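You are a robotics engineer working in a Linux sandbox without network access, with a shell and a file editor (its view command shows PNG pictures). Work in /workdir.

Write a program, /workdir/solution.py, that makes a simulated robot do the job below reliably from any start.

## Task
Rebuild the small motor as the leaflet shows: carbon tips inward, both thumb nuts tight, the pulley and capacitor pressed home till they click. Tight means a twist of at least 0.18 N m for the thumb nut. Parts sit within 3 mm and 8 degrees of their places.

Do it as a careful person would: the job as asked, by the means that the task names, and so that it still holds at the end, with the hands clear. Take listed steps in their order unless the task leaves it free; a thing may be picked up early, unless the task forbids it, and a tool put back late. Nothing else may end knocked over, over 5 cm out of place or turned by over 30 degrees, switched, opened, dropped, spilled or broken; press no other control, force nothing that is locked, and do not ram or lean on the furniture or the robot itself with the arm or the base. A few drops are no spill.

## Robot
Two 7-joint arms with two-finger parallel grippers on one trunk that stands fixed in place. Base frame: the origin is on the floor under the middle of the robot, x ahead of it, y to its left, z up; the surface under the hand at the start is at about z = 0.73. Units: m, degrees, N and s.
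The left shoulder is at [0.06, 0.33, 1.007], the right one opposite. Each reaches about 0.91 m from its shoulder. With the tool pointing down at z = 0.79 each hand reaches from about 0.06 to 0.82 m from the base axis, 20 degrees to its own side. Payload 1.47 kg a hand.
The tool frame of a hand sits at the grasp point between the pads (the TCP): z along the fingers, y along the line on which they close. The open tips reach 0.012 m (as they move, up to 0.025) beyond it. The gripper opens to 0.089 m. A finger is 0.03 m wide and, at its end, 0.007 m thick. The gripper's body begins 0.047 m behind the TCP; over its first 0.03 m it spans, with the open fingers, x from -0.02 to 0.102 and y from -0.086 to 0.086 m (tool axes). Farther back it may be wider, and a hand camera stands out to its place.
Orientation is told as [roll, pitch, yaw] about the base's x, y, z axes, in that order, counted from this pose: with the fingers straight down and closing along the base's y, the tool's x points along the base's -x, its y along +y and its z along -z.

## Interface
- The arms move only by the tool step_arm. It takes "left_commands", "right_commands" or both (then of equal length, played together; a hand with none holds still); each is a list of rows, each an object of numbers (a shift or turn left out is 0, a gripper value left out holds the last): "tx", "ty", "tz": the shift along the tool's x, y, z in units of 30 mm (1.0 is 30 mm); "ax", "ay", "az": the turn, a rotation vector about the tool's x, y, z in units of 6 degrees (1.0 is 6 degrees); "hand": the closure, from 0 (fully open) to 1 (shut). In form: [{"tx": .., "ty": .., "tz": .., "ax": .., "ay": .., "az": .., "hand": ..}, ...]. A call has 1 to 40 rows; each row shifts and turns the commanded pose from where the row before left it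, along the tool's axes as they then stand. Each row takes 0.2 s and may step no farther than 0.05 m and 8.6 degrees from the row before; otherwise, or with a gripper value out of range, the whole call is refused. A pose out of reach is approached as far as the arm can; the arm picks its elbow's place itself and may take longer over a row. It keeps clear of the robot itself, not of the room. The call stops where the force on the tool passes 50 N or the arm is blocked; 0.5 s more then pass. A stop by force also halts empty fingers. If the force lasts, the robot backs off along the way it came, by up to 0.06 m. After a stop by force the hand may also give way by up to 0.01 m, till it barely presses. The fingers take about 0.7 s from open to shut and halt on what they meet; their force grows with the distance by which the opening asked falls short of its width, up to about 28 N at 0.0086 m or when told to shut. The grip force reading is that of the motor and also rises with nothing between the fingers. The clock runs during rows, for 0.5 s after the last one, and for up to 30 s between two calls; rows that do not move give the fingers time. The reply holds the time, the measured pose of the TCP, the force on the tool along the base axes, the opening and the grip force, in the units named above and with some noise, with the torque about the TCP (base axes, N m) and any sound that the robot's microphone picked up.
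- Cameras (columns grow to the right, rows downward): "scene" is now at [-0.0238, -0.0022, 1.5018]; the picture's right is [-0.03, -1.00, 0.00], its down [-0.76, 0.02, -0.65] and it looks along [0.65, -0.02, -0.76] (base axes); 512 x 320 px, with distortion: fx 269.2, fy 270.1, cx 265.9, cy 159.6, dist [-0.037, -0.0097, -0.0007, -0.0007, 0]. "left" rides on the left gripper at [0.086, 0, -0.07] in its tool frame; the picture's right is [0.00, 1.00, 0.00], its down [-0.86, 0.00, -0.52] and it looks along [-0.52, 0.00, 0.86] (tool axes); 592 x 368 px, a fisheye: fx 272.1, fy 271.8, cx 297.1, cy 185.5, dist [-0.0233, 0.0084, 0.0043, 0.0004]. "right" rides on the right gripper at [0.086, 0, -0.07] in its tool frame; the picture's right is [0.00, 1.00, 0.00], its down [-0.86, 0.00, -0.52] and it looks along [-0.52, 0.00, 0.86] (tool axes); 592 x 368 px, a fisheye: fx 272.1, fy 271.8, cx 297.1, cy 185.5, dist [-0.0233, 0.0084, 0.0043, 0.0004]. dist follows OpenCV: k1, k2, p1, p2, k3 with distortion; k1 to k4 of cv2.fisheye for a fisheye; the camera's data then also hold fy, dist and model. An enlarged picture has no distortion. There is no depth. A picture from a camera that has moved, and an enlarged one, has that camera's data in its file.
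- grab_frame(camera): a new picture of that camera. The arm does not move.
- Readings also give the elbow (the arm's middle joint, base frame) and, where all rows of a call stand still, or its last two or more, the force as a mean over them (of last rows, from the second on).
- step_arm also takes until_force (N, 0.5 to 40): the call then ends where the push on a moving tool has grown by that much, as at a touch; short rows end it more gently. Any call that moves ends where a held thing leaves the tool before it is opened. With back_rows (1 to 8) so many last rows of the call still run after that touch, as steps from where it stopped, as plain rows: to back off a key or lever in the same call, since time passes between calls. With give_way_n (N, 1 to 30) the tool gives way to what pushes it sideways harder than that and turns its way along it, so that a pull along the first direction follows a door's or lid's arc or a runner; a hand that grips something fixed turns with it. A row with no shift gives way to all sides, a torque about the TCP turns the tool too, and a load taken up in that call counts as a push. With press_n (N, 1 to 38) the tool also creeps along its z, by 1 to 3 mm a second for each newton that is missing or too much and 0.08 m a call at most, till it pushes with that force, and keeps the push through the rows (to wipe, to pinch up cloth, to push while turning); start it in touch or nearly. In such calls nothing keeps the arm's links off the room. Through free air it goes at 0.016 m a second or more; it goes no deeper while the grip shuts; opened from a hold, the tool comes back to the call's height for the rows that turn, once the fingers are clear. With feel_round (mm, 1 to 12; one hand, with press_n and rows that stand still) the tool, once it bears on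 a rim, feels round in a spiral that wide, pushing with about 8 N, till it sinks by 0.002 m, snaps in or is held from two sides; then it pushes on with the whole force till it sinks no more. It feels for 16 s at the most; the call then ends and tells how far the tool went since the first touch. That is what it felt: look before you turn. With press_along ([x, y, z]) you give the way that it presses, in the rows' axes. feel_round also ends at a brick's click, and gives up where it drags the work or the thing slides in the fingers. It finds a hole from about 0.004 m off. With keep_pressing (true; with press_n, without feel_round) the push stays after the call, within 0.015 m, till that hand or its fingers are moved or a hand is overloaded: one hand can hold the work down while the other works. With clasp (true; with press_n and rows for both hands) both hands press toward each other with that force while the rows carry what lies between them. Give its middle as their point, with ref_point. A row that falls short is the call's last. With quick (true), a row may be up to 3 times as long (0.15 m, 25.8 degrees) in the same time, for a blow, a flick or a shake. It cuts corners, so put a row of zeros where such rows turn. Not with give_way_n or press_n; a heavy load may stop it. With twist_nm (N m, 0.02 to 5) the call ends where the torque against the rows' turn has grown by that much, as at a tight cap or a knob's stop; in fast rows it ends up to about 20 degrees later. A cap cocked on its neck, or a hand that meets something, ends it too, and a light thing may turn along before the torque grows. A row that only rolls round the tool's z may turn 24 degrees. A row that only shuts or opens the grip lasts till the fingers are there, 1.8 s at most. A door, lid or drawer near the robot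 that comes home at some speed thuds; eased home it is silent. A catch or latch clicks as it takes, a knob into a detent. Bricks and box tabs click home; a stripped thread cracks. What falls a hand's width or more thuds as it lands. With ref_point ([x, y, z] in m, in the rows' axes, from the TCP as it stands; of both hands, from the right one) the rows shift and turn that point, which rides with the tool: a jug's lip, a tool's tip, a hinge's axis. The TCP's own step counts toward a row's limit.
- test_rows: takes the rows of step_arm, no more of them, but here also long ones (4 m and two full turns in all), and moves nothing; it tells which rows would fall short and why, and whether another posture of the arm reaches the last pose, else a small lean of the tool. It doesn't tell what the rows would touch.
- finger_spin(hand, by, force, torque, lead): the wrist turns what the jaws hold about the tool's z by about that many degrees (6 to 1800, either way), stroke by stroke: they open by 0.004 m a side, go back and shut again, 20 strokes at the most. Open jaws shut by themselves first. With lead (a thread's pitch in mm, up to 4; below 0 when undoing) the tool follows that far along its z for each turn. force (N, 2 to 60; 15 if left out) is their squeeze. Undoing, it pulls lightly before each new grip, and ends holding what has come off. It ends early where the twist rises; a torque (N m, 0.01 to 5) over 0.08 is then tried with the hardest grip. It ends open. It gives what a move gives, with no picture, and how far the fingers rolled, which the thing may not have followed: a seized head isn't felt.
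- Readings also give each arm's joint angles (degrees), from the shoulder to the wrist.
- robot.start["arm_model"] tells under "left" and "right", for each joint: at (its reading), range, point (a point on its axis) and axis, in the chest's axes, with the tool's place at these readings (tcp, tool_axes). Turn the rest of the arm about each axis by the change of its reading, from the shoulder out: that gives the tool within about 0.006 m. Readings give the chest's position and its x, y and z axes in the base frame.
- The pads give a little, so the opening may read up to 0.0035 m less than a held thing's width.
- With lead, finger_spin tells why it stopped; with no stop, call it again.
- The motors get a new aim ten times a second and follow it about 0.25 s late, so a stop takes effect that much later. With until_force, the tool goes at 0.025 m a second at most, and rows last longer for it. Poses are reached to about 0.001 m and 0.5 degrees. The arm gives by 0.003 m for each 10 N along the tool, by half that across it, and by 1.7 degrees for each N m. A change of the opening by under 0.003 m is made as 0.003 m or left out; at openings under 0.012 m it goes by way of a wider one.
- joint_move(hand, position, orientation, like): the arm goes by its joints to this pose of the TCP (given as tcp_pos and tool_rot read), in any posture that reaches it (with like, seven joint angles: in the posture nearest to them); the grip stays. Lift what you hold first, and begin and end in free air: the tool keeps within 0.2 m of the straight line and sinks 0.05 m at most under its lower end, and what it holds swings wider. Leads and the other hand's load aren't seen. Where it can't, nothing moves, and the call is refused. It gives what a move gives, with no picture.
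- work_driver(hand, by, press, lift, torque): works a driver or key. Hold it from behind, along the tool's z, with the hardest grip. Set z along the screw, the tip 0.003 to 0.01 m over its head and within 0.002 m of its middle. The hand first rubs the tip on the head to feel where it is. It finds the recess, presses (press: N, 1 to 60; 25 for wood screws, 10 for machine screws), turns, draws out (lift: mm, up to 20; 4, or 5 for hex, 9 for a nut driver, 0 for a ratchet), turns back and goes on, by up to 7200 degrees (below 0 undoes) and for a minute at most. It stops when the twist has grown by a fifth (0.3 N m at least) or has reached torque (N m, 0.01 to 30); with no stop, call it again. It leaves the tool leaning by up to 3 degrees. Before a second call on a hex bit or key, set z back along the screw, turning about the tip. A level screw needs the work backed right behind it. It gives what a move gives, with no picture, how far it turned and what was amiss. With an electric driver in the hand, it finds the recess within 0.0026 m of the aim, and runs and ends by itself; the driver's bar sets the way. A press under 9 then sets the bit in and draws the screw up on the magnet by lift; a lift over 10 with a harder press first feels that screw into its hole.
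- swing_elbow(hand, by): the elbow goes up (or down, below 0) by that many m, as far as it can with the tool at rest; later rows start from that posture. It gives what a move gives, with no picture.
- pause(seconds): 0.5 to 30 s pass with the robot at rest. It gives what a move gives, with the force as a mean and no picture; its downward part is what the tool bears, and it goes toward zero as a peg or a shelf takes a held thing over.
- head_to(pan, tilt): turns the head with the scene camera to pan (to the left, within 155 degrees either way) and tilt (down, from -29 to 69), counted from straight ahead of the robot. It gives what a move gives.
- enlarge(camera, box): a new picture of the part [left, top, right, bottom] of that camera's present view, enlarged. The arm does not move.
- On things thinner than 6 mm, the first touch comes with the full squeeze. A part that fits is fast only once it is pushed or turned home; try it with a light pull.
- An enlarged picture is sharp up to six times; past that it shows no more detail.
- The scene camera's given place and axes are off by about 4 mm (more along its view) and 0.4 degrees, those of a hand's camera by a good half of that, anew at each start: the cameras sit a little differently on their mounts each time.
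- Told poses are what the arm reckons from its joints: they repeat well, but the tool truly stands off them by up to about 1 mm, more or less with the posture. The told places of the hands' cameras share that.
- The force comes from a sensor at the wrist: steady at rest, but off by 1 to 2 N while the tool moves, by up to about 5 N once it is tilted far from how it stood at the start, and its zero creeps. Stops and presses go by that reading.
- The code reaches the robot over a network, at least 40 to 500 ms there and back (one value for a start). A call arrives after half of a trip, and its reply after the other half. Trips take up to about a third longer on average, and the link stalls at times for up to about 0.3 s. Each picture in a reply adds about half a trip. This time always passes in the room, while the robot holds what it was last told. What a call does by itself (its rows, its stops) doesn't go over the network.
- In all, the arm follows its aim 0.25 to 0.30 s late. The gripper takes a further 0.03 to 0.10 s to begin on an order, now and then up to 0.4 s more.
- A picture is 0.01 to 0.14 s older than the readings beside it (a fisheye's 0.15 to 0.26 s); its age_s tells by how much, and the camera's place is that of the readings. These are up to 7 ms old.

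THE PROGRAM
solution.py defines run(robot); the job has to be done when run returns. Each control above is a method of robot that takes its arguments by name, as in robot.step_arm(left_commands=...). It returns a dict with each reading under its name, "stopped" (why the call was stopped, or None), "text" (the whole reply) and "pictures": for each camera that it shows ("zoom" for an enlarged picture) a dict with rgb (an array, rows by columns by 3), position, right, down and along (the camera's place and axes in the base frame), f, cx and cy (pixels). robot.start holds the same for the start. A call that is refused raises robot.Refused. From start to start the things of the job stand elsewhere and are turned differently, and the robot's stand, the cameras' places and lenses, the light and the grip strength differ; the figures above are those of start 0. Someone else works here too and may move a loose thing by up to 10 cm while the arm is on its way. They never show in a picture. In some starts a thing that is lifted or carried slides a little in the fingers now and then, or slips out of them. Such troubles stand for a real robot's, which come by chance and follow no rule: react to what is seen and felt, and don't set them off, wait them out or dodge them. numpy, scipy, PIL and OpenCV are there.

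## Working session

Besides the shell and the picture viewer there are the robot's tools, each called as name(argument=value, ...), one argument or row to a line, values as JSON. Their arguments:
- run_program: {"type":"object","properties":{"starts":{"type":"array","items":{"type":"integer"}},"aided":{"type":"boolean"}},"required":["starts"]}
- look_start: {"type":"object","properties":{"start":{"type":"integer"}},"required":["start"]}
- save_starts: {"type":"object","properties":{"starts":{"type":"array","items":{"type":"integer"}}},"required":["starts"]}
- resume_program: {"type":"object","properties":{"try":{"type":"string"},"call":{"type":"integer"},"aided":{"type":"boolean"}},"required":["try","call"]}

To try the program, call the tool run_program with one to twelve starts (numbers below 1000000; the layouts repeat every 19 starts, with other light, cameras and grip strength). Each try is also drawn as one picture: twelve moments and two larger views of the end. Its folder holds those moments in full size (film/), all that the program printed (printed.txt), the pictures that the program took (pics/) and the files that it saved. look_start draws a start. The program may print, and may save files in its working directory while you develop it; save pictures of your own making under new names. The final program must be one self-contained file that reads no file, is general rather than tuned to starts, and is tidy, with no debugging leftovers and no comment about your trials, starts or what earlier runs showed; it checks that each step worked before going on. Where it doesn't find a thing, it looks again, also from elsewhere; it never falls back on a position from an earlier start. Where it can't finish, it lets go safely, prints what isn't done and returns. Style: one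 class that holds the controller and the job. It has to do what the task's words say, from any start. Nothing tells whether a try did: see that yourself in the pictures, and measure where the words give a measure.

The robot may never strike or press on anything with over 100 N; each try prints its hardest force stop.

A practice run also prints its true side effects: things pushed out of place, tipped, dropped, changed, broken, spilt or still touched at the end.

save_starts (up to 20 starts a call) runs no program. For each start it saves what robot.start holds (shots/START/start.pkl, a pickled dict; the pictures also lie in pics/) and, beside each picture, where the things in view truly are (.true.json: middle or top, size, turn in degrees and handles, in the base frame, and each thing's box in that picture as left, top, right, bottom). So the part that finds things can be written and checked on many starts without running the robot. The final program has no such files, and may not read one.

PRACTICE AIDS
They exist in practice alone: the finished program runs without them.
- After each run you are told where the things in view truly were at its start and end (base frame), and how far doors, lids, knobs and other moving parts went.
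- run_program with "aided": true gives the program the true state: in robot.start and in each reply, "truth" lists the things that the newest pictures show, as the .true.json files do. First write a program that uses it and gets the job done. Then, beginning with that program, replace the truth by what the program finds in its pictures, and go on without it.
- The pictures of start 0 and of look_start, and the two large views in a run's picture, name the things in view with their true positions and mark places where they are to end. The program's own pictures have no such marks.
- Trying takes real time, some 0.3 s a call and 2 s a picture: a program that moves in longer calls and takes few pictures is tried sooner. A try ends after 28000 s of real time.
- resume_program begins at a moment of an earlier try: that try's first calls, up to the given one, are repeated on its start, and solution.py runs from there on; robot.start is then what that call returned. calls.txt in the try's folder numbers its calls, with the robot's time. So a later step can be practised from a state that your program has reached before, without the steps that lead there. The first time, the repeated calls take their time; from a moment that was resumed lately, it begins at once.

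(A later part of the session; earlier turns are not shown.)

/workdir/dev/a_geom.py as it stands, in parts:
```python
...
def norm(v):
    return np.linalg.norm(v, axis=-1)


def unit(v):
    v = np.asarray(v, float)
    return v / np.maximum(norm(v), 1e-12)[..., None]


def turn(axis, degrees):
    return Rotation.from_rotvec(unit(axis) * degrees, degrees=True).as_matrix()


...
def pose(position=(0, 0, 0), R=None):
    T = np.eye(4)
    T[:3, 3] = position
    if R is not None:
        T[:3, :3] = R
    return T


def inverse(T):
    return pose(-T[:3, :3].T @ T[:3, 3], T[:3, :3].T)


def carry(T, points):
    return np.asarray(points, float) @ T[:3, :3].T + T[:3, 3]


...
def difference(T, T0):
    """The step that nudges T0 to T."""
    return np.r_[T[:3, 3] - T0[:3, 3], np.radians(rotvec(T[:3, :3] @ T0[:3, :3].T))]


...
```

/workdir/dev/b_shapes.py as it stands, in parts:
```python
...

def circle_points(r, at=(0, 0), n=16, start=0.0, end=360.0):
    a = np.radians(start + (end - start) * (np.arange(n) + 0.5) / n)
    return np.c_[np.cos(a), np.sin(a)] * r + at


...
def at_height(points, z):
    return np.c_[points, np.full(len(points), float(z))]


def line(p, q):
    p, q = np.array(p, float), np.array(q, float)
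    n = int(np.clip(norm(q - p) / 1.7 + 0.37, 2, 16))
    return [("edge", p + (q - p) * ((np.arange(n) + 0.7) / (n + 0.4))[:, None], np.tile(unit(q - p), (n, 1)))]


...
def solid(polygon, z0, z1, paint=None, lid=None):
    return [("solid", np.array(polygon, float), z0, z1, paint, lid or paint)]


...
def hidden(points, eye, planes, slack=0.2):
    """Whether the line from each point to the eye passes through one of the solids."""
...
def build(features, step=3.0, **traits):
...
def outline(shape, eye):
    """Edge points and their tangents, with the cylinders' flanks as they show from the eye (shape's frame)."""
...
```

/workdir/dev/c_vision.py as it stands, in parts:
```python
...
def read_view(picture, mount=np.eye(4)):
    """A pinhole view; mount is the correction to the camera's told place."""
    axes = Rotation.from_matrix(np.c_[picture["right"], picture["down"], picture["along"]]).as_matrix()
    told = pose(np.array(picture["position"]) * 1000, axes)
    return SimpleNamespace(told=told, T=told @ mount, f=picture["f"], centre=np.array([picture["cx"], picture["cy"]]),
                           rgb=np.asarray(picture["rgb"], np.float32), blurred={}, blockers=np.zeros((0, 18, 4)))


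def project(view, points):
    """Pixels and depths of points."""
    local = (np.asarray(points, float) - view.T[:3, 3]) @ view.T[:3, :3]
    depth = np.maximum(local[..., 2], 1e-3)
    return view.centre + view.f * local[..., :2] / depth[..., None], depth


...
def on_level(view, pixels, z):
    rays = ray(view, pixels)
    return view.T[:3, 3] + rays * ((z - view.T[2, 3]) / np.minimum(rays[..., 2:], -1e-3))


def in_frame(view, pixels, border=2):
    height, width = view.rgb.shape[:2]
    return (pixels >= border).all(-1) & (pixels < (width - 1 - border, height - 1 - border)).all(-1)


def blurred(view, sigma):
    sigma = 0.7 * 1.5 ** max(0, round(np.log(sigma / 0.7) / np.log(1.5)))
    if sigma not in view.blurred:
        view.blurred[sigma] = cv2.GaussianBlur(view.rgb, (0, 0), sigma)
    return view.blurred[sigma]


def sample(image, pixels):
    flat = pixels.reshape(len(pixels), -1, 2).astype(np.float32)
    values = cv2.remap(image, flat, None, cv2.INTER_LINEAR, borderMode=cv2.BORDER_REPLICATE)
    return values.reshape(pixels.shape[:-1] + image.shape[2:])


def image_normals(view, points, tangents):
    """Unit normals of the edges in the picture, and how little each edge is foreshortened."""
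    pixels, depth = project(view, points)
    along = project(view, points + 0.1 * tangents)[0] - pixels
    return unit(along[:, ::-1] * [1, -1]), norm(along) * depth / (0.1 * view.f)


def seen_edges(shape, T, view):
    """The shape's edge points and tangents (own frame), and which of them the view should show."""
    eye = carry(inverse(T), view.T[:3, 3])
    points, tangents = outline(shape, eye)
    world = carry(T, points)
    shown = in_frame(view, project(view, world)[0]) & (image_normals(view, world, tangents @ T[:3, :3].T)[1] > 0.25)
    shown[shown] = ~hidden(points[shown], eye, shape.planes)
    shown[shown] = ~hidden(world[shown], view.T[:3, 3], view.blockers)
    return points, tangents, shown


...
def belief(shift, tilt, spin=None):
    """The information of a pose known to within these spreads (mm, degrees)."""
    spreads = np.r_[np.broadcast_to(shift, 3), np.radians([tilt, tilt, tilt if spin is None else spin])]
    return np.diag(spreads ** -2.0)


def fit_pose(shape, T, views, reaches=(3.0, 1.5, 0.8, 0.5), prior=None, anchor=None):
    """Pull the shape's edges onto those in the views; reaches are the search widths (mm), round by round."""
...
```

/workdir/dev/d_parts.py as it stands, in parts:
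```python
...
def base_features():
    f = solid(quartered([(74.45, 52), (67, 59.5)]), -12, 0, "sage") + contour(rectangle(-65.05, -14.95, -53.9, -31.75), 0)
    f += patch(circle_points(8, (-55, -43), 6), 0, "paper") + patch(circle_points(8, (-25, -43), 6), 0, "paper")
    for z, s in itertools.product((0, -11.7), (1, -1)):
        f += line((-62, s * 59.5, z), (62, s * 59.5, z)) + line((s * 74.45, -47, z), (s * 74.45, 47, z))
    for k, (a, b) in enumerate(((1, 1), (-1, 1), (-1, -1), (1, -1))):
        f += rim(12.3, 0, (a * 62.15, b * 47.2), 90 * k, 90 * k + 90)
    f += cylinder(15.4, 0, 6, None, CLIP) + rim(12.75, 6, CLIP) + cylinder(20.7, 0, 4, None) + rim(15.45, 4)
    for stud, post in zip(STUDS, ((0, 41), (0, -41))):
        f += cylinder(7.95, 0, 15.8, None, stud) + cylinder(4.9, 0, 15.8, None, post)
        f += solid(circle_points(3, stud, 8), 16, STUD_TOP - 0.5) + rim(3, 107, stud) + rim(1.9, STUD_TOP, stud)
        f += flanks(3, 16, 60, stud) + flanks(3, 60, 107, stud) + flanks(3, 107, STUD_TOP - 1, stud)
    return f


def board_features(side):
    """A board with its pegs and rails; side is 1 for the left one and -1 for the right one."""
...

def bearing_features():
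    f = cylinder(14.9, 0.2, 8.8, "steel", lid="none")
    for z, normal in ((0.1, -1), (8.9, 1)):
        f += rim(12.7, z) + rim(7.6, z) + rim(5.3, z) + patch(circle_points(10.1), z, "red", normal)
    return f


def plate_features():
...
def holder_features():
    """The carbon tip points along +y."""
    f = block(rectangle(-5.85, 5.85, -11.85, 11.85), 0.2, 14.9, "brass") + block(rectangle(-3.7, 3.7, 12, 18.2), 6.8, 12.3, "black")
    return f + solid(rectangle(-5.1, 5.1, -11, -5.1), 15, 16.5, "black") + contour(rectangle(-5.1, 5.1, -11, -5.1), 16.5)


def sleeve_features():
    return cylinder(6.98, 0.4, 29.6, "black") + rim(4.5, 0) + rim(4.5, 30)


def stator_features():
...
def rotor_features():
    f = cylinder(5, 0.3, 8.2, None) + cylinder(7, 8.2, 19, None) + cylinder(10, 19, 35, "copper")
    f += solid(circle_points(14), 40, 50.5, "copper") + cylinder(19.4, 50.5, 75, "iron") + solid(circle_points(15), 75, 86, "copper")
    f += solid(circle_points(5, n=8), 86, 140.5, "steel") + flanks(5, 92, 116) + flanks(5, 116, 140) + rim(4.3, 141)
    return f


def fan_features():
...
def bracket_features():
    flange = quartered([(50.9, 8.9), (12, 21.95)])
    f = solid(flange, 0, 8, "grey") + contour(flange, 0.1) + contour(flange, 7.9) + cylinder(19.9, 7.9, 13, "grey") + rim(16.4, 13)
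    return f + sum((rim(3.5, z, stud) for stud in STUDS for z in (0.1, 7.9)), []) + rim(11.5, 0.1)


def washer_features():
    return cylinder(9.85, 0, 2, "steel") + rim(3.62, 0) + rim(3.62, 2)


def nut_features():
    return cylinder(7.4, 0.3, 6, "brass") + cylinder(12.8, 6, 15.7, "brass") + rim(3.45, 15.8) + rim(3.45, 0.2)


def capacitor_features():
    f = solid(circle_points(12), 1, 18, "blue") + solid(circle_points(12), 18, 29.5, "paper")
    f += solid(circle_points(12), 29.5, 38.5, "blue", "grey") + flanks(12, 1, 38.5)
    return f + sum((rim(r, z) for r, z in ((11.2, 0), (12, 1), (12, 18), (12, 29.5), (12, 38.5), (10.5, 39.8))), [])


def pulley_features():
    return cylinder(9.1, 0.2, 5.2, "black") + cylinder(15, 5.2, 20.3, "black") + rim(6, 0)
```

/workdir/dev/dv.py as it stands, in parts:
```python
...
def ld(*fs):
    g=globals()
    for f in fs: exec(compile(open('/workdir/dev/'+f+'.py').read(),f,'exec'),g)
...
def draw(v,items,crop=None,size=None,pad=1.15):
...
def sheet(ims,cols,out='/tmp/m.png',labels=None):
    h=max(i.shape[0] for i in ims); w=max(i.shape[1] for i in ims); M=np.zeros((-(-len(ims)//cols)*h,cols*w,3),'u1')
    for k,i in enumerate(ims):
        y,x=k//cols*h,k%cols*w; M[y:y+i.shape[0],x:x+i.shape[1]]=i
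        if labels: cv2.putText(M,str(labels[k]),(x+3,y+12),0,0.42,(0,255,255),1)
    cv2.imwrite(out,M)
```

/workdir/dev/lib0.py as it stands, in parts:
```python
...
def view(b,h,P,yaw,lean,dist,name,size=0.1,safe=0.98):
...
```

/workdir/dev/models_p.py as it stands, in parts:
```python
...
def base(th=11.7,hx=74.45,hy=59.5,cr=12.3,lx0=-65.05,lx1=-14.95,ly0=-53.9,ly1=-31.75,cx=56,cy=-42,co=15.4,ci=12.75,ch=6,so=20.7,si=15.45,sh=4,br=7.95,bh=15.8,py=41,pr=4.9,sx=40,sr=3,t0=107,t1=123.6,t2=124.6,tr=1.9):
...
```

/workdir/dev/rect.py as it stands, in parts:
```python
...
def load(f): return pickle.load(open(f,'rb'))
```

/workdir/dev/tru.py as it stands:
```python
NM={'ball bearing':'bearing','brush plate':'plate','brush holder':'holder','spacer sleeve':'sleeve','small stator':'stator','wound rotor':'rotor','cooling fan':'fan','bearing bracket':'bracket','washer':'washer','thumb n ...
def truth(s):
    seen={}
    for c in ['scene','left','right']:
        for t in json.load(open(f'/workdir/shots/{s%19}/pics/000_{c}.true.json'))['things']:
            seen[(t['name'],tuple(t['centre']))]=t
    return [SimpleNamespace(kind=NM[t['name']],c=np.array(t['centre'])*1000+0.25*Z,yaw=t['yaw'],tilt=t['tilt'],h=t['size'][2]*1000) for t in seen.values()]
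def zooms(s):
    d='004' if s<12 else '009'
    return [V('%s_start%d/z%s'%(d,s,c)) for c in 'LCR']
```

```bash
cd /workdir/dev; cat >> d_parts.py <<'E'


# How a part can lie at rest, and after how many degrees about the upright it looks the same again.
UPRIGHT, OVERTURNED, LYING = np.eye(3), turn(X, 180), turn(Y, 90)
ROUND = 0

SHAPES = {
    "base": build(base_features(), 6, mark="sage", rests=[(UPRIGHT, 360)]),
    "left board": build(board_features(1), 20, mark="wood", rests=[(UPRIGHT, 360)]),
    "right board": build(board_features(-1), 20, mark="wood", rests=[(UPRIGHT, 360)]),
    "bearing": build(bearing_features(), mark="red", rests=[(UPRIGHT, ROUND)]),
    "plate": build(plate_features(), mark="brown", rests=[(UPRIGHT, 180), (OVERTURNED, 180)]),
    "holder": build(holder_features(), 2, mark="brass",
                    rests=[(UPRIGHT, 360), (LYING, 360), (LYING.T, 360), (turn(X, 173), 360), (turn(X, 90), 360)]),
    "sleeve": build(sleeve_features(), mark="black", rests=[(UPRIGHT, ROUND), (LYING, 180)]),
    "stator": build(stator_features(), 4, mark="copper", rests=[(UPRIGHT, 180), (turn(X, 90), 180)]),
    "rotor": build(rotor_features(), 4, mark="copper", rests=[(UPRIGHT, ROUND), (LYING, 360)]),
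    "fan": build(fan_features(), mark="cream", rests=[(UPRIGHT, 30), (OVERTURNED, 30)]),
    "bracket": build(bracket_features(), mark="grey", rests=[(UPRIGHT, 180), (OVERTURNED, 180)]),
    "washer": build(washer_features(), 2, mark="steel", rests=[(UPRIGHT, ROUND)]),
    "nut": build(nut_features(), mark="brass", rests=[(UPRIGHT, ROUND), (OVERTURNED, ROUND), (LYING, 360)]),
    "capacitor": build(capacitor_features(), mark="blue", rests=[(UPRIGHT, ROUND), (OVERTURNED, ROUND), (LYING, 360)]),
    "pulley": build(pulley_features(), mark="black", rests=[(UPRIGHT, ROUND), (OVERTURNED, ROUND), (LYING, 360)]),
}
E
python3 - <<'E'
s=open('/workdir/dev/b_shapes.py').read()
s=s.replace('''def circle_points(''','''# Each paint's mean and spread of log(red / green), log(blue / green) and log brightness, counted from the table's.
COLOURS = {
    "green": ((0.00, 0.00, -0.20), (0.06, 0.06, 0.50)), "wood": ((0.35, -0.16, 0.25), (0.05, 0.055, 0.45)),
    "sage": ((0.06, -0.05, 0.20), (0.035, 0.035, 0.30)), "paper": ((0.22, 0.02, 0.80), (0.07, 0.08, 0.30)),
    "black": ((0.22, 0.02, -0.95), (0.11, 0.11, 0.35)), "grey": ((0.21, 0.06, 0.25), (0.05, 0.06, 0.35)),
    "steel": ((0.22, 0.03, 0.25), (0.07, 0.08, 0.50)), "brass": ((0.47, -0.78, -0.05), (0.12, 0.26, 0.55)),
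    "copper": ((0.85, -0.47, -0.20), (0.17, 0.20, 0.55)), "red": ((0.80, 0.00, 0.00), (0.17, 0.08, 0.45)),
    "brown": ((0.58, -0.12, -0.15), (0.07, 0.08, 0.45)), "blue": ((-0.20, 0.65, 0.00), (0.22, 0.24, 0.60)),
    "cream": ((0.235, -0.07, 0.35), (0.035, 0.05, 0.35)), "iron": ((0.26, -0.03, -0.25), (0.07, 0.08, 0.35)),
}
PAINTS = list(COLOURS)


def circle_points(''',1)
open('/workdir/dev/b_shapes.py','w').write(s)
s=open('/workdir/dev/c_vision.py').read()
s=s.replace('''    return SimpleNamespace(told=told, T=told @ mount, f=picture["f"], centre=np.array([picture["cx"], picture["cy"]]),
                           rgb=np.asarray(picture["rgb"], np.float32), blurred={}, blockers=np.zeros((0, 18, 4)))
''','''    rgb = np.asarray(picture["rgb"], np.float32)
    return SimpleNamespace(told=told, T=told @ mount, f=picture["f"], centre=np.array([picture["cx"], picture["cy"]]),
                           rgb=rgb, tint=table_tint(rgb), cache={}, blockers=np.zeros((0, 18, 4)))


def tones(rgb):
    level = np.log(np.maximum(rgb, 0) + 6)
    return np.stack([level[..., 0] - level[..., 1], level[..., 2] - level[..., 1], level.mean(-1)], -1)


def table_tint(rgb):
    """The tone that the table has in this picture, judged by the table, the boards and the base."""
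    found = tones(cv2.resize(rgb, (64, 64), interpolation=cv2.INTER_AREA)).reshape(-1, 1, 3)
    offsets = found - np.array([(0, 0, 0), (0.335, -0.14, 0.47), (0.06, -0.05, 0.2)])
    tint = np.array([-0.15, -0.18, 4.55])
    for reach in (0.16, 0.1, 0.05):
        apart = norm((offsets - tint)[..., :2]) * (1, 1, 2.5)
        near = (apart.min(1) < reach) & (found[:, 0, 2] > 3.6)
        if near.sum() > 40:
            tint = np.median(offsets[near, apart.argmin(1)[near]], 0)
    return tint


def cropped(view, point, half, grain):
    """The part of the view within half (mm) of the point, at grain mm a pixel."""
    pixel, depth = project(view, point)
    zoom, size = depth / (view.f * grain), 2 * int(half / grain) + 1
    shift = (size - 1) / 2 - zoom * pixel
    source = blurred(view, 0.4 / zoom) if zoom < 0.7 else view.rgb
    rgb = cv2.warpAffine(source, np.c_[np.eye(2) * zoom, shift], (size, size), flags=cv2.INTER_CUBIC, borderMode=cv2.BORDER_REPLICATE)
    return SimpleNamespace(**{**vars(view), "f": view.f * zoom, "centre": view.centre * zoom + shift, "rgb": rgb, "cache": {}})
''')
s=s.replace("view.blurred","view.cache")
open('/workdir/dev/c_vision.py','w').write(s)
E
cat > e_find.py <<'E'
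# ---------------------------------------------------------------- finding things

def paint_map(view, paint):
    """For each pixel, how surely it shows this paint and not the table or a board."""
    if paint not in view.cache:
        if "tones" not in view.cache:
            view.cache["tones"] = (tones(blurred(view, 0.7)) - view.tint).astype(np.float32)
        likeness = {name: np.exp(-0.5 * np.sum(((view.cache["tones"] - COLOURS[name][0]) / COLOURS[name][1]) ** 2, -1))
                    for name in {paint, "green", "wood"}}
        view.cache[paint] = (likeness[paint] / (sum(likeness.values()) + 0.1)).astype(np.float32)
    return view.cache[paint]


def edge_field(view, sigma):
    """The direction of the edges near each pixel, as a vector at twice their angle."""
    image = blurred(view, 0.7)
    gx, gy = (cv2.Sobel(image, cv2.CV_32F, *order) / 8 / (norm(image)[..., None] + 60) for order in ((1, 0), (0, 1)))
    field = np.dstack([np.sum(gx * gx - gy * gy, 2), np.sum(2 * gx * gy, 2), np.sum(gx * gx + gy * gy, 2)])
    field = cv2.GaussianBlur(field / np.sqrt(field[..., 2:] + 1e-5), (0, 0), sigma)
    return field[..., :2] / (field[..., 2:] + 0.015)


def thinned(values, most):
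    return values[np.linspace(0, len(values) - 1, most).astype(int)] if len(values) > most else values


def seen_spots(shape, T, view):
    """Pixels and paints of the shape's surface as the view should show it, each paint weighed by its area."""
    eye = carry(inverse(T), view.T[:3, 3])
    facing = np.sum(unit(eye - shape.spots) * shape.spot_normals, 1)
    chosen = thinned(np.flatnonzero(facing > 0.2), 120)
    chosen = chosen[~hidden(shape.spots[chosen], eye, shape.planes)]
    world = carry(T, shape.spots[chosen])
    pixels, paints = project(view, world)[0], shape.paints[chosen]
    shown = in_frame(view, pixels, 0) & ~hidden(world, view.T[:3, 3], view.blockers)
    weights = facing[chosen][shown] / np.sqrt(np.bincount(paints[shown], facing[chosen][shown])[paints[shown]])
    return pixels[shown], paints[shown], weights / max(weights.sum(), 1e-6)


def colour_match(shape, T, view):
    pixels, paints, weights = seen_spots(shape, T, view)
    columns, rows = np.round(pixels).astype(int).T
    return float(sum(paint_map(view, PAINTS[k])[rows, columns] @ (weights * (paints == k)) for k in set(paints)))


def attitudes(shape, tilts=()):
    """The rotations in which the shape may rest, level or tipped by these angles."""
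    level = [turn(Z, yaw) @ R for R, period in shape.rests for yaw in np.arange(0, max(period, 1), 7.5)]
    return level + [turn(turn(Z, way) @ X, tilt) @ R for tilt in tilts for way in range(0, 360, 45) for R in level]


def match_templates(shape, view, point, level, spread, rotations, keep=3):
    """The poses within spread of the point, resting at this level, whose outlines and colours suit the view best."""
    grain = float(np.clip(shape.radius / 22, 0.7, 1.8 if shape.radius < 100 else 2.5))
    crop = cropped(view, point, 1.25 * shape.radius + spread + 4, grain)
    size, reach = len(crop.rgb), int(spread / grain)
    field = edge_field(crop, 1.1).reshape(-1, 2)
    field = field[:, 0] + 1j * field[:, 1]
    steps = np.array(list(itertools.product(range(-reach, reach + 1), repeat=2)))
    steps = steps[norm(steps) <= reach + 0.5]
    index = lambda pixels: np.clip(np.round(pixels).astype(int) @ (1, size) + (steps @ (1, size))[:, None], 0, size * size - 1)
    middle, found = np.full(2, (size - 1) / 2), []
    for R in rotations:
        height = level - np.min((shape.skin - shape.middle) @ R[2])
        T = pose(on_level(crop, middle, height) - R @ shape.middle, R)
        points, tangents, shown = seen_edges(shape, T, crop, 260)
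        if shown.sum() < 10:
            continue
        world = carry(T, points[shown])
        normals = image_normals(crop, world, tangents[shown] @ R.T)[0] @ (1, 1j)
        scores = (field[index(project(crop, world)[0])] @ np.conj(normals ** 2).astype(np.complex64)).real / (len(world) + 8)
        pixels, paints, weights = seen_spots(shape, T, crop)
        for k in set(paints):
            scores += 0.6 * paint_map(crop, PAINTS[k]).ravel()[index(pixels[paints == k])] @ weights[paints == k]
        best = scores.argmax()
        found.append((scores[best], pose(on_level(crop, middle + steps[best], height) - R @ shape.middle, R)))
    chosen = []
    for _, T in sorted(found, key=lambda entry: -entry[0]):
        if len(chosen) < keep and all(norm(difference(T, other)[3:]) > 0.3 for other in chosen):
            chosen.append(T)
    return chosen


def blobs(shape, view, level, least=0.3):
    """Where the shape's telling paint gathers in the view: points at this level, the strongest first."""
    sigma = max(1.0, min(0.3 * shape.radius, 20 if shape.radius > 100 else 7) * view.f / norm(on_level(view, view.centre, level) - view.T[:3, 3]))
    gathered = cv2.GaussianBlur(paint_map(view, shape.mark), (0, 0), sigma)
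    rows, columns = np.nonzero((gathered == ndimage.maximum_filter(gathered, int(4 * sigma) | 1)) & (gathered > least))
    order = np.argsort(-gathered[rows, columns])
    return on_level(view, np.c_[columns, rows][order], level)
E
python3 - <<'E'
s=open('/workdir/dev/c_vision.py').read()
s=s.replace('''def seen_edges(shape, T, view):''','''def seen_edges(shape, T, view, most=1000):''').replace('''    points, tangents = outline(shape, eye)
    world''','''    points, tangents = (thinned(values, most) for values in outline(shape, eye))
    world''')
open('/workdir/dev/c_vision.py','w').write(s)
E
cat > /tmp/f1.py <<'E'
exec(open('/workdir/dev/dv.py').read()); ld('a_geom','b_shapes','c_vision','d_parts','e_find','tru')
ims=[]
for s in (0,18):
  for v in zooms(s)[::2]:
    M=np.zeros(v.rgb.shape,'f4')
    for p,c in dict(black=(1,1,1),grey=(0.5,0.5,1),brass=(0,1,1),copper=(0,0.5,1),red=(1,0,1),brown=(0,0,1),blue=(1,0,0),cream=(0,1,0),sage=(0.3,0.5,0)).items(): M+=paint_map(v,p)[...,None]*c
    ims.append(np.clip(M*255,0,255).astype('u1')); print(v.tint)
    ims.append((np.dstack([paint_map(v,p) for p in('steel','iron','paper')])*255).astype('u1'))
    ims.append(v.rgb[...,::-1].astype('u1'))
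sheet(ims,3)
E
python3 /tmp/f1.py
```

```text
[-0.14483976 -0.1762929   4.61450434]
[-0.143291  -0.1846633  4.4775548]
[-0.16189289 -0.18073654  4.51910877]
[-0.1640358  -0.18154335  4.24504328]
```

View /tmp/m.png

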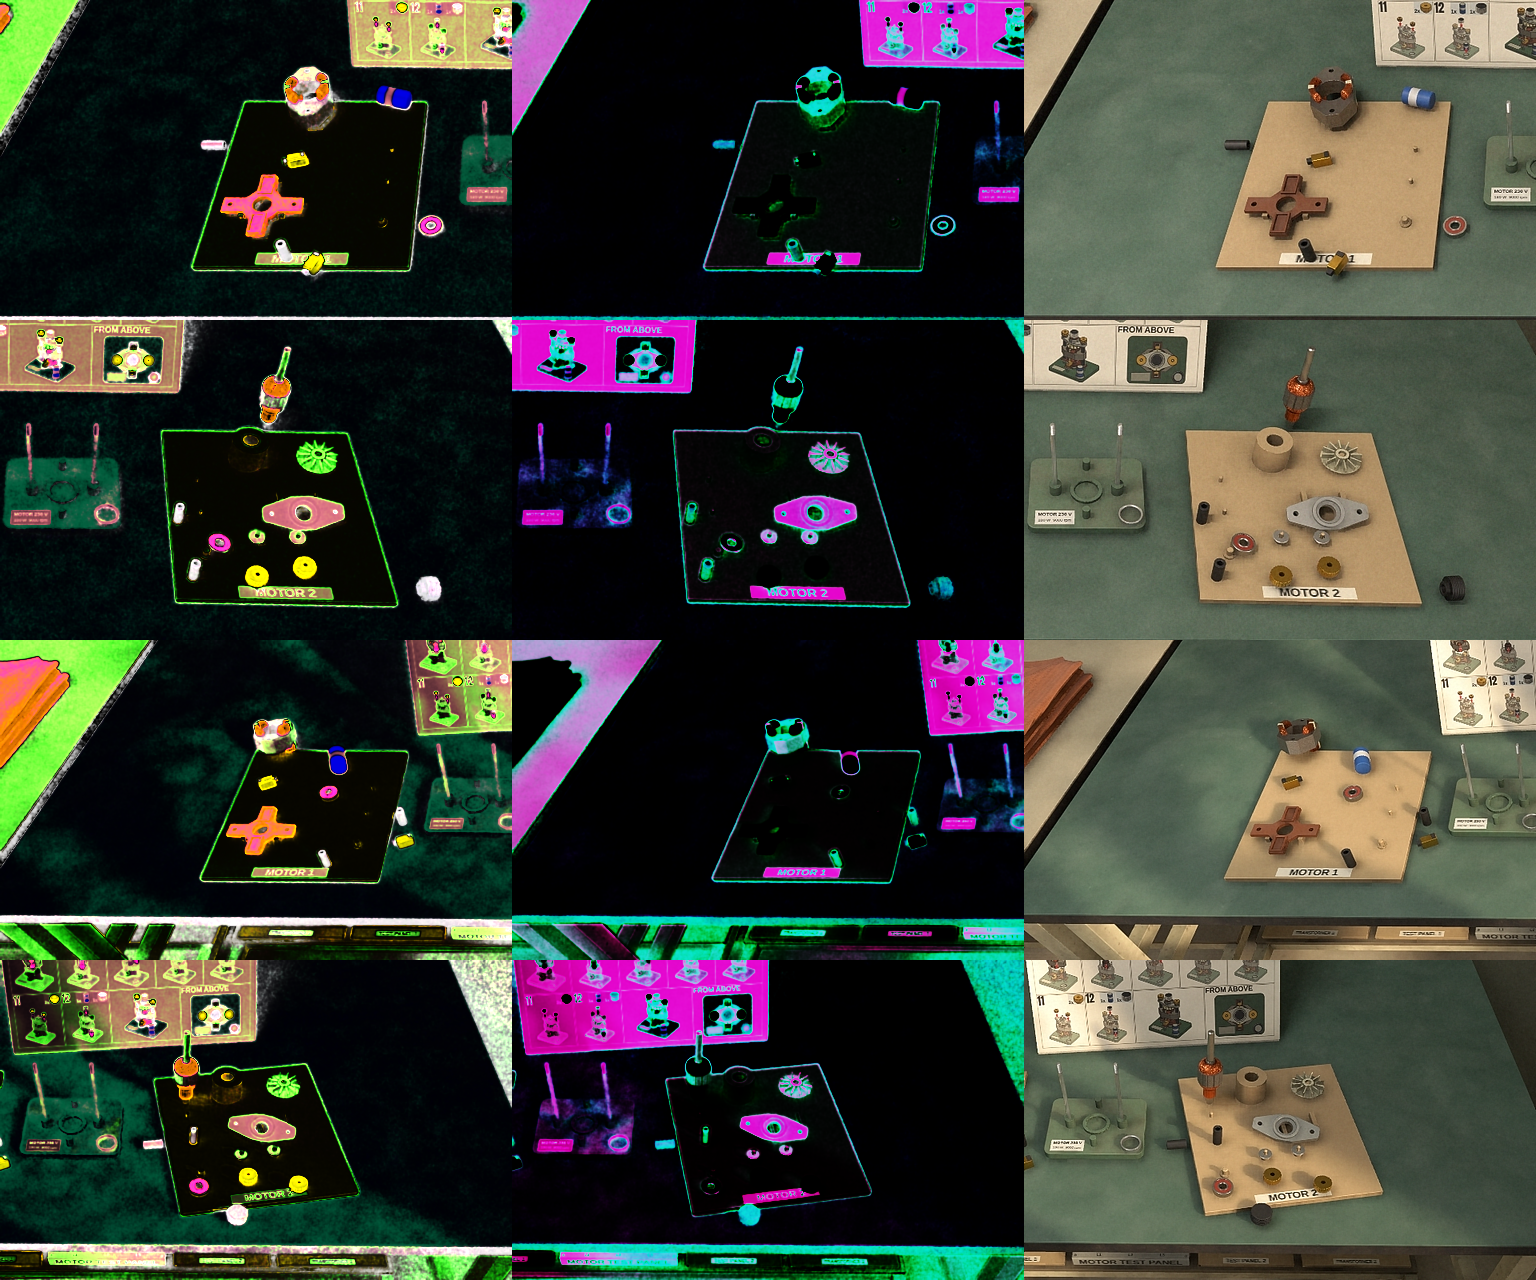

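```bash
cd /workdir/dev; cat >> tru.py <<'E'
def wide(s):
    p=pickle.load(open('/workdir/runs/%s_start%d/s0.pkl'%('004' if s<12 else '009',s),'rb')); p=dict(p)
    K=np.array([[p['f'],0,p['cx']],[0,p['fy'],p['cy']],[0,0,1]]); K2=np.array([[p['f'],0,255.5],[0,p['f'],159.5],[0,0,1]])
    m=cv2.initUndistortRectifyMap(K,np.array(p['dist']),None,K2,(512,320),cv2.CV_32FC1); p['rgb']=cv2.remap(p['rgb'],*m,cv2.INTER_CUBIC); p['cx'],p['cy']=255.5,159.5
    return read_view(p)
E
cat > /tmp/f2.py <<'E'
exec(open('/workdir/dev/dv.py').read()); ld('a_geom','b_shapes','c_vision','d_parts','e_find','tru')
ims=[]
for s in (0,3,7,11,16,18):
    v=wide(s); ims.append(cv2.resize(v.rgb[:220,40:470,::-1].astype('u1'),None,fx=1.8,fy=1.8,interpolation=cv2.INTER_CUBIC))
    m=(paint_map(v,'paper')>0.4).astype('u1'); m=cv2.morphologyEx(m,cv2.MORPH_CLOSE,np.ones((5,5)))
    n,lab,st,ce=cv2.connectedComponentsWithStats(m); k=1+np.argmax([st[i,4]*(150<ce[i,0]<360) for i in range(1,n)])
    P=np.argwhere(lab==k)[:,::-1]; c=[P[np.argmax(P@d)] for d in ((-1,1),(1,1),(-1,-1),(1,-1))]
    f=on_level(v,np.array(c[:2]),730); w=norm(f[0]-f[1]); r=ray(v,np.array(c[2:])); t=w/norm(r[0]/(r[0]@np.cross(Z,unit(f[0]-f[1])))-r[1]/(r[1]@np.cross(Z,unit(f[0]-f[1]))))
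    top=[v.T[:3,3]+q/abs(q@np.cross(Z,unit(f[0]-f[1])))*t for q in r]
    print(s,np.array(c).tolist(),f.round().tolist(),round(w),np.round(top).tolist(),v.T[:3,3].round())
sheet(ims,2)
E
python3 /tmp/f2.py
```

```text
0 [[0, 202], [297, 114], [0, 6], [303, 34]] [[402.0, 825.0, 730.0], [818.0, -174.0, 730.0]] 1081 [[806.0, 741.0, 1158.0], [1207.0, -222.0, 872.0]] [ -26.    0. 1499.]
3 [[0, 319], [290, 319], [0, 310], [295, 264]] [[36.0, 681.0, 730.0], [35.0, -92.0, 730.0]] 773 [[48.0, 616.0, 817.0], [46.0, -44.0, 1220.0]] [ -26.   -0. 1499.]
7 [[0, 319], [511, 319], [0, 238], [449, 239]] [[26.0, 692.0, 730.0], [24.0, -692.0, 730.0]] 1384 [[229.0, 784.0, 781.0], [227.0, -600.0, 772.0]] [ -25.   -0. 1497.]
11 [[190, 129], [283, 122], [178, 56], [282, 50]] [[749.0, 297.0, 730.0], [795.0, -129.0, 730.0]] 428 [[901.0, 314.0, 993.0], [947.0, -112.0, 995.0]] [ -26.   -0. 1498.]
16 [[188, 120], [280, 124], [182, 44], [289, 47]] [[800.0, 299.0, 730.0], [773.0, -109.0, 730.0]] 409 [[915.0, 280.0, 1016.0], [888.0, -128.0, 1018.0]] [ -26.   -0. 1499.]
18 [[0, 319], [498, 319], [0, 229], [511, 98]] [[34.0, 681.0, 730.0], [33.0, -647.0, 730.0]] 1328 [[277.0, 828.0, 743.0], [276.0, -393.0, 1264.0]] [ -26.    0. 1498.]
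```

View /tmp/m.png

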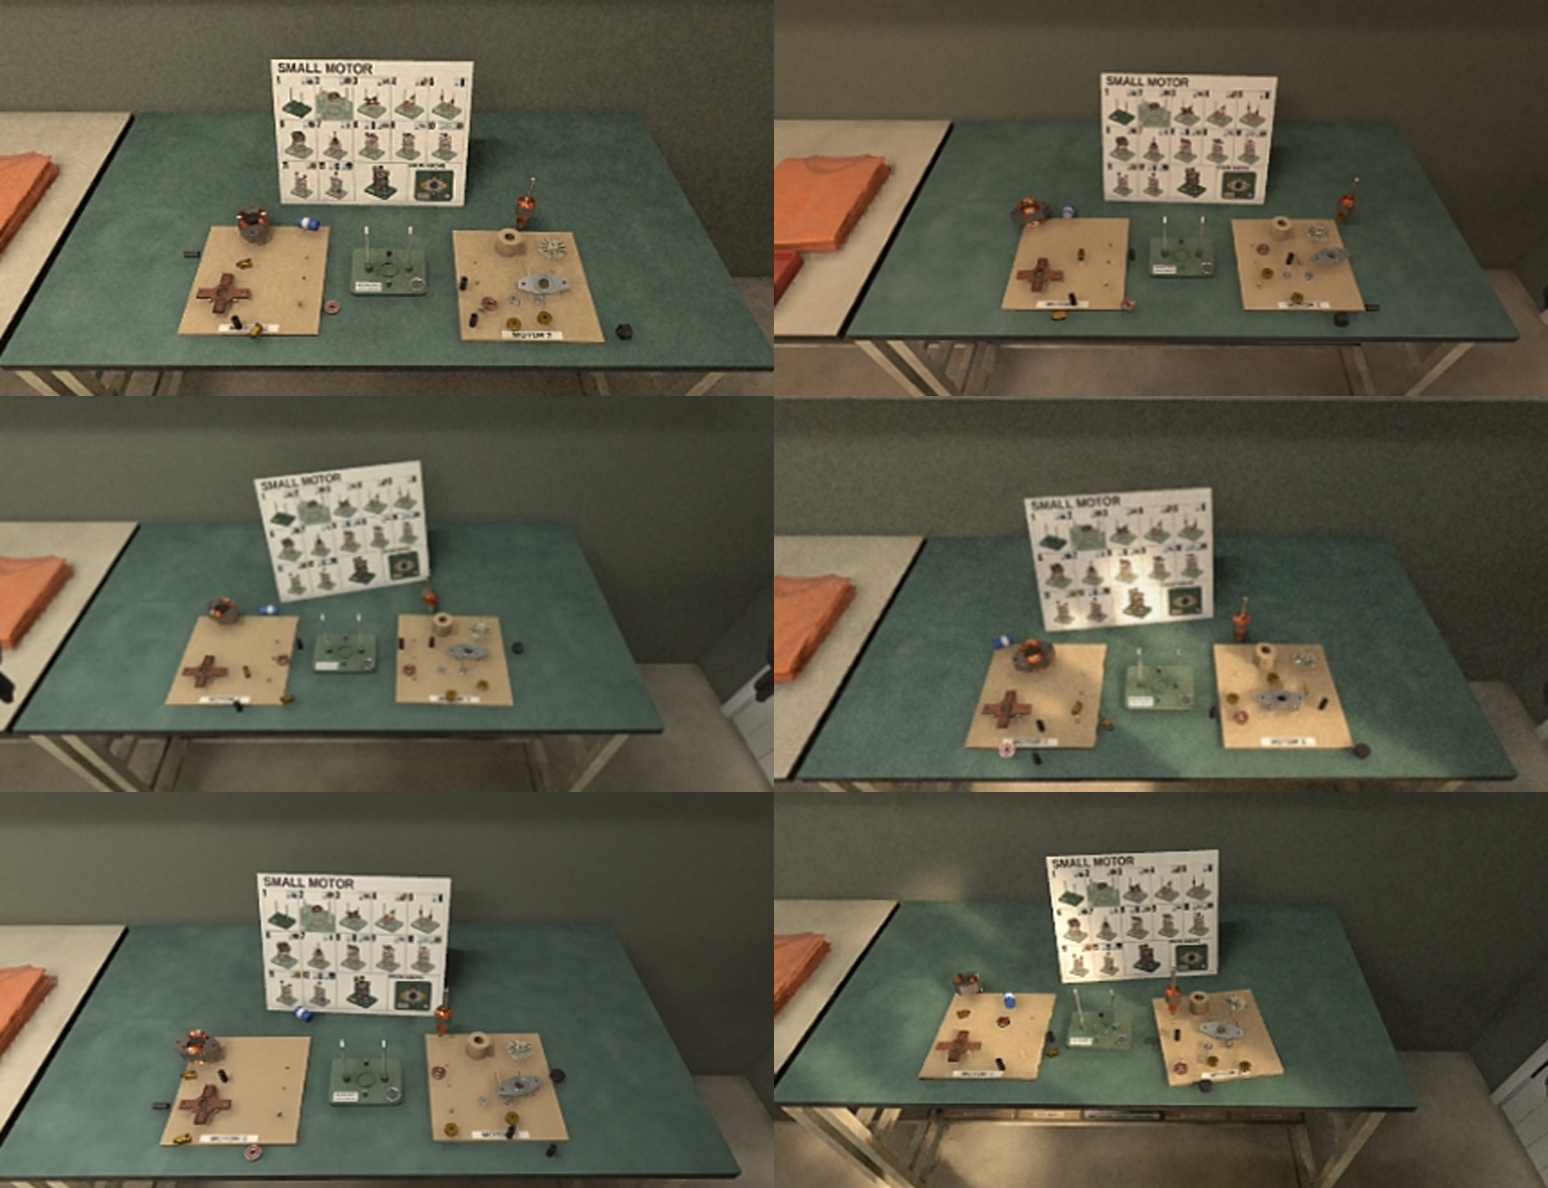

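```bash
cd /workdir/dev; python3 - <<'E'
s=open('d_parts.py').read()
s=s.replace('''def bearing_features():''','''def leaflet_features():
    """A leaning card on its stand, with x to the back, y up and z along its width."""
    f = solid([(0, 0), (126, 270), (200, 0)], -210, 210, "paper")
    for a, b in itertools.pairwise((-210, -70, 70, 210)):
        f += line((0, 1, a), (0, 1, b)) + line((125, 269, a), (125, 269, b))
    for z, a in itertools.product((-210, 210), (0, 0.5)):
        f += line((125 * a, 269 * a, z), (125 * (a + 0.5), 269 * (a + 0.5), z))
    return f


def bearing_features():''')
s=s.replace('''    "left board": build(board_features(1), 20, mark="wood", rests=[(UPRIGHT, 360)]),
    "right board": build(board_features(-1), 20, mark="wood", rests=[(UPRIGHT, 360)]),
''','''    "left board": build(board_features(1), 20),
    "right board": build(board_features(-1), 20),
    "leaflet": build(leaflet_features(), 25),
''').replace('''6, mark="sage", rests=[(UPRIGHT, 360)])''','6)').replace('-12, 0, "sage")','-12, 0)')
open('d_parts.py','w').write(s)
s=open('b_shapes.py').read()
s=s.replace('''    "sage": ((0.06, -0.05, 0.20), (0.035, 0.035, 0.30)), "paper": ((0.22, 0.02, 0.80), (0.07, 0.08, 0.30)),
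''','''    "paper": ((0.22, 0.00, 0.70), (0.07, 0.10, 0.35)),
''')
open('b_shapes.py','w').write(s)
s=open('e_find.py').read()
s=s.replace('''    grain = float(np.clip(shape.radius / 22, 0.7, 1.8 if shape.radius < 100 else 2.5))
''','''    grain = grain_for(shape)
''').replace('''def match_templates(''','''def grain_for(shape):
    return float(max(np.clip(shape.radius / 22, 0.7, 1.8), shape.radius / 45))


def match_templates(''').replace("min(0.3 * shape.radius, 20 if shape.radius > 100 else 7)","min(0.3 * shape.radius, 7)")
s+='''

def judge(shape, T, view):
    """How well the view bears out this pose: about 1 for a clear match, under 0.7 for none."""
    crop = cropped(view, carry(T, shape.middle), 1.25 * shape.radius + 4, 0.7 * grain_for(shape))
    points, tangents, shown = seen_edges(shape, T, crop)
    world = carry(T, points[shown])
    inside = in_frame(view, project(view, world)[0])
    if inside.sum() < 10:
        return 0.0
    normals = image_normals(crop, world, tangents[shown] @ T[:3, :3].T)[0] @ (1, 1j)
    field = sample(edge_field(crop, 0.9), project(crop, world)[0][:, None])[:, 0] @ (1, 1j)
    return float(np.sum((field * np.conj(normals ** 2)).real * inside) / (len(world) + 8) + 0.6 * colour_match(shape, T, crop))


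def settle(shape, T, view, prior):
    """A matched template drawn onto the picture's edges, and its score."""
    grain = grain_for(shape)
    crop = cropped(view, carry(T, shape.middle), 1.25 * shape.radius + 10, 0.5 * grain)
    T = fit_pose(shape, T, [crop], (2.5 * grain, 1.5 * grain, grain), prior).T
    return judge(shape, T, view), T


def table_outline(view, level):
    """The corners of the table top, which shows as the largest field of green and wood."""
    mask = (paint_map(view, "green") + paint_map(view, "wood") > 0.6).astype(np.uint8)
    _, labels, stats, _ = cv2.connectedComponentsWithStats(cv2.morphologyEx(mask, cv2.MORPH_OPEN, np.ones((3, 3))))
    green = np.bincount(labels.ravel(), (paint_map(view, "green") > 0.6).ravel())
    pixels = np.argwhere(np.isin(labels, 1 + np.flatnonzero(green[1:] > 0.1 * green[1:].max())))[:, ::-1]
    return cv2.boxPoints(cv2.minAreaRect(on_level(view, pixels, level)[:, :2].astype(np.float32)))


def find_fixtures(view, level):
    """The poses of the two boards, the base between them and the leaflet behind it; None where one doesn't show."""
    mask = cv2.morphologyEx((paint_map(view, "wood") > 0.5).astype(np.uint8), cv2.MORPH_OPEN, np.ones((5, 5)))
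    _, _, stats, middles = cv2.connectedComponentsWithStats(mask)
    table = table_outline(view, level)
    middles = [p for p in on_level(view, middles[1 + np.argsort(-stats[1:, 4])], level) if within(table, p) > 60][:2]
    if len(middles) < 2:
        return None
    left, right = sorted(middles, key=lambda p: -p[1])
    facing = [turn(Z, yaw) for yaw in np.arange(-135, -44, 3)]
    searches = {"left board": (left, 60, facing), "right board": (right, 60, facing),
                "base": ((left + right) / 2 + 40 * Z, 130, [turn(Z, yaw) for yaw in range(0, 360, 6)]),
                "leaflet": ((left + right) / 2 + (320, 0, 130), 260, [R @ turn(Z, 90) @ turn(X, 90) for R in facing])}
    found = {}
    for name, (point, spread, rotations) in searches.items():
        starts = match_templates(SHAPES[name], view, point, level, spread, rotations, 2)
        found[name] = max((settle(SHAPES[name], T, view, belief((15, 15, 0.5), 0.1, 5)) for T in starts), key=lambda entry: entry[0])
    return found


def within(polygon, point):
    """How far inside the polygon the point lies, seen from above."""
    return cv2.pointPolygonTest(np.asarray(polygon, np.float32), (float(point[0]), float(point[1])), True)
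'''
open('e_find.py','w').write(s)
E
cat > /tmp/f3.py <<'E'
exec(open('/workdir/dev/dv.py').read()); ld('a_geom','b_shapes','c_vision','d_parts','e_find','tru')
ims=[]; FX={}
for s in range(19):
    v=wide(s); t0=time.time(); f=find_fixtures(v,730); FX[s]=f
    tb=table_outline(v,730)
    print(s,round(time.time()-t0,1),*['%s %.2f %s %.0f'%(k[:5],sc,T[:3,3].round().astype(int).tolist(),np.degrees(np.arctan2(T[1,0],T[0,0]))) for k,(sc,T) in f.items()],tb.min(0).round(),tb.max(0).round())
    im=draw(v,[(SHAPES[k],T) for k,(sc,T) in f.items()]); cv2.polylines(im,[project(v,at_height(tb,730))[0].astype('i4')],True,(0,255,255))
    ims.append(im[10:230,70:460])
sheet(ims,4); pickle.dump(FX,open('/tmp/FX.pkl','wb'))
E
python3 /tmp/f3.py
```

```text
0 1.6 left  0.98 [601, 261, 739] -90 right 1.10 [586, -268, 739] -91 base 0.92 [613, 0, 742] -91 leafl 1.18 [838, 39, 730] -2 [ 399. -703.] [1198.  710.]
1 1.1 left  1.05 [636, 201, 739] -89 right 1.12 [641, -318, 739] -90 base 0.91 [650, -58, 742] -90 leafl 1.25 [860, -102, 730] 10 [ 429. -768.] [1248.  642.]Traceback (most recent call last):
  File "/tmp/f3.py", line 6, in <module>
    print(s,round(time.time()-t0,1),*['%s %.2f %s %.0f'%(k[:5],sc,T[:3,3].round().astype(int).tolist(),np.degrees(np.arctan2(T[1,0],T[0,0]))) for k,(sc,T) in f.items()],tb.min(0).round(),tb.max(0).round())
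                                                                                                                                                              ^^^^^^^
AttributeError: 'NoneType' object has no attribute 'items'
```

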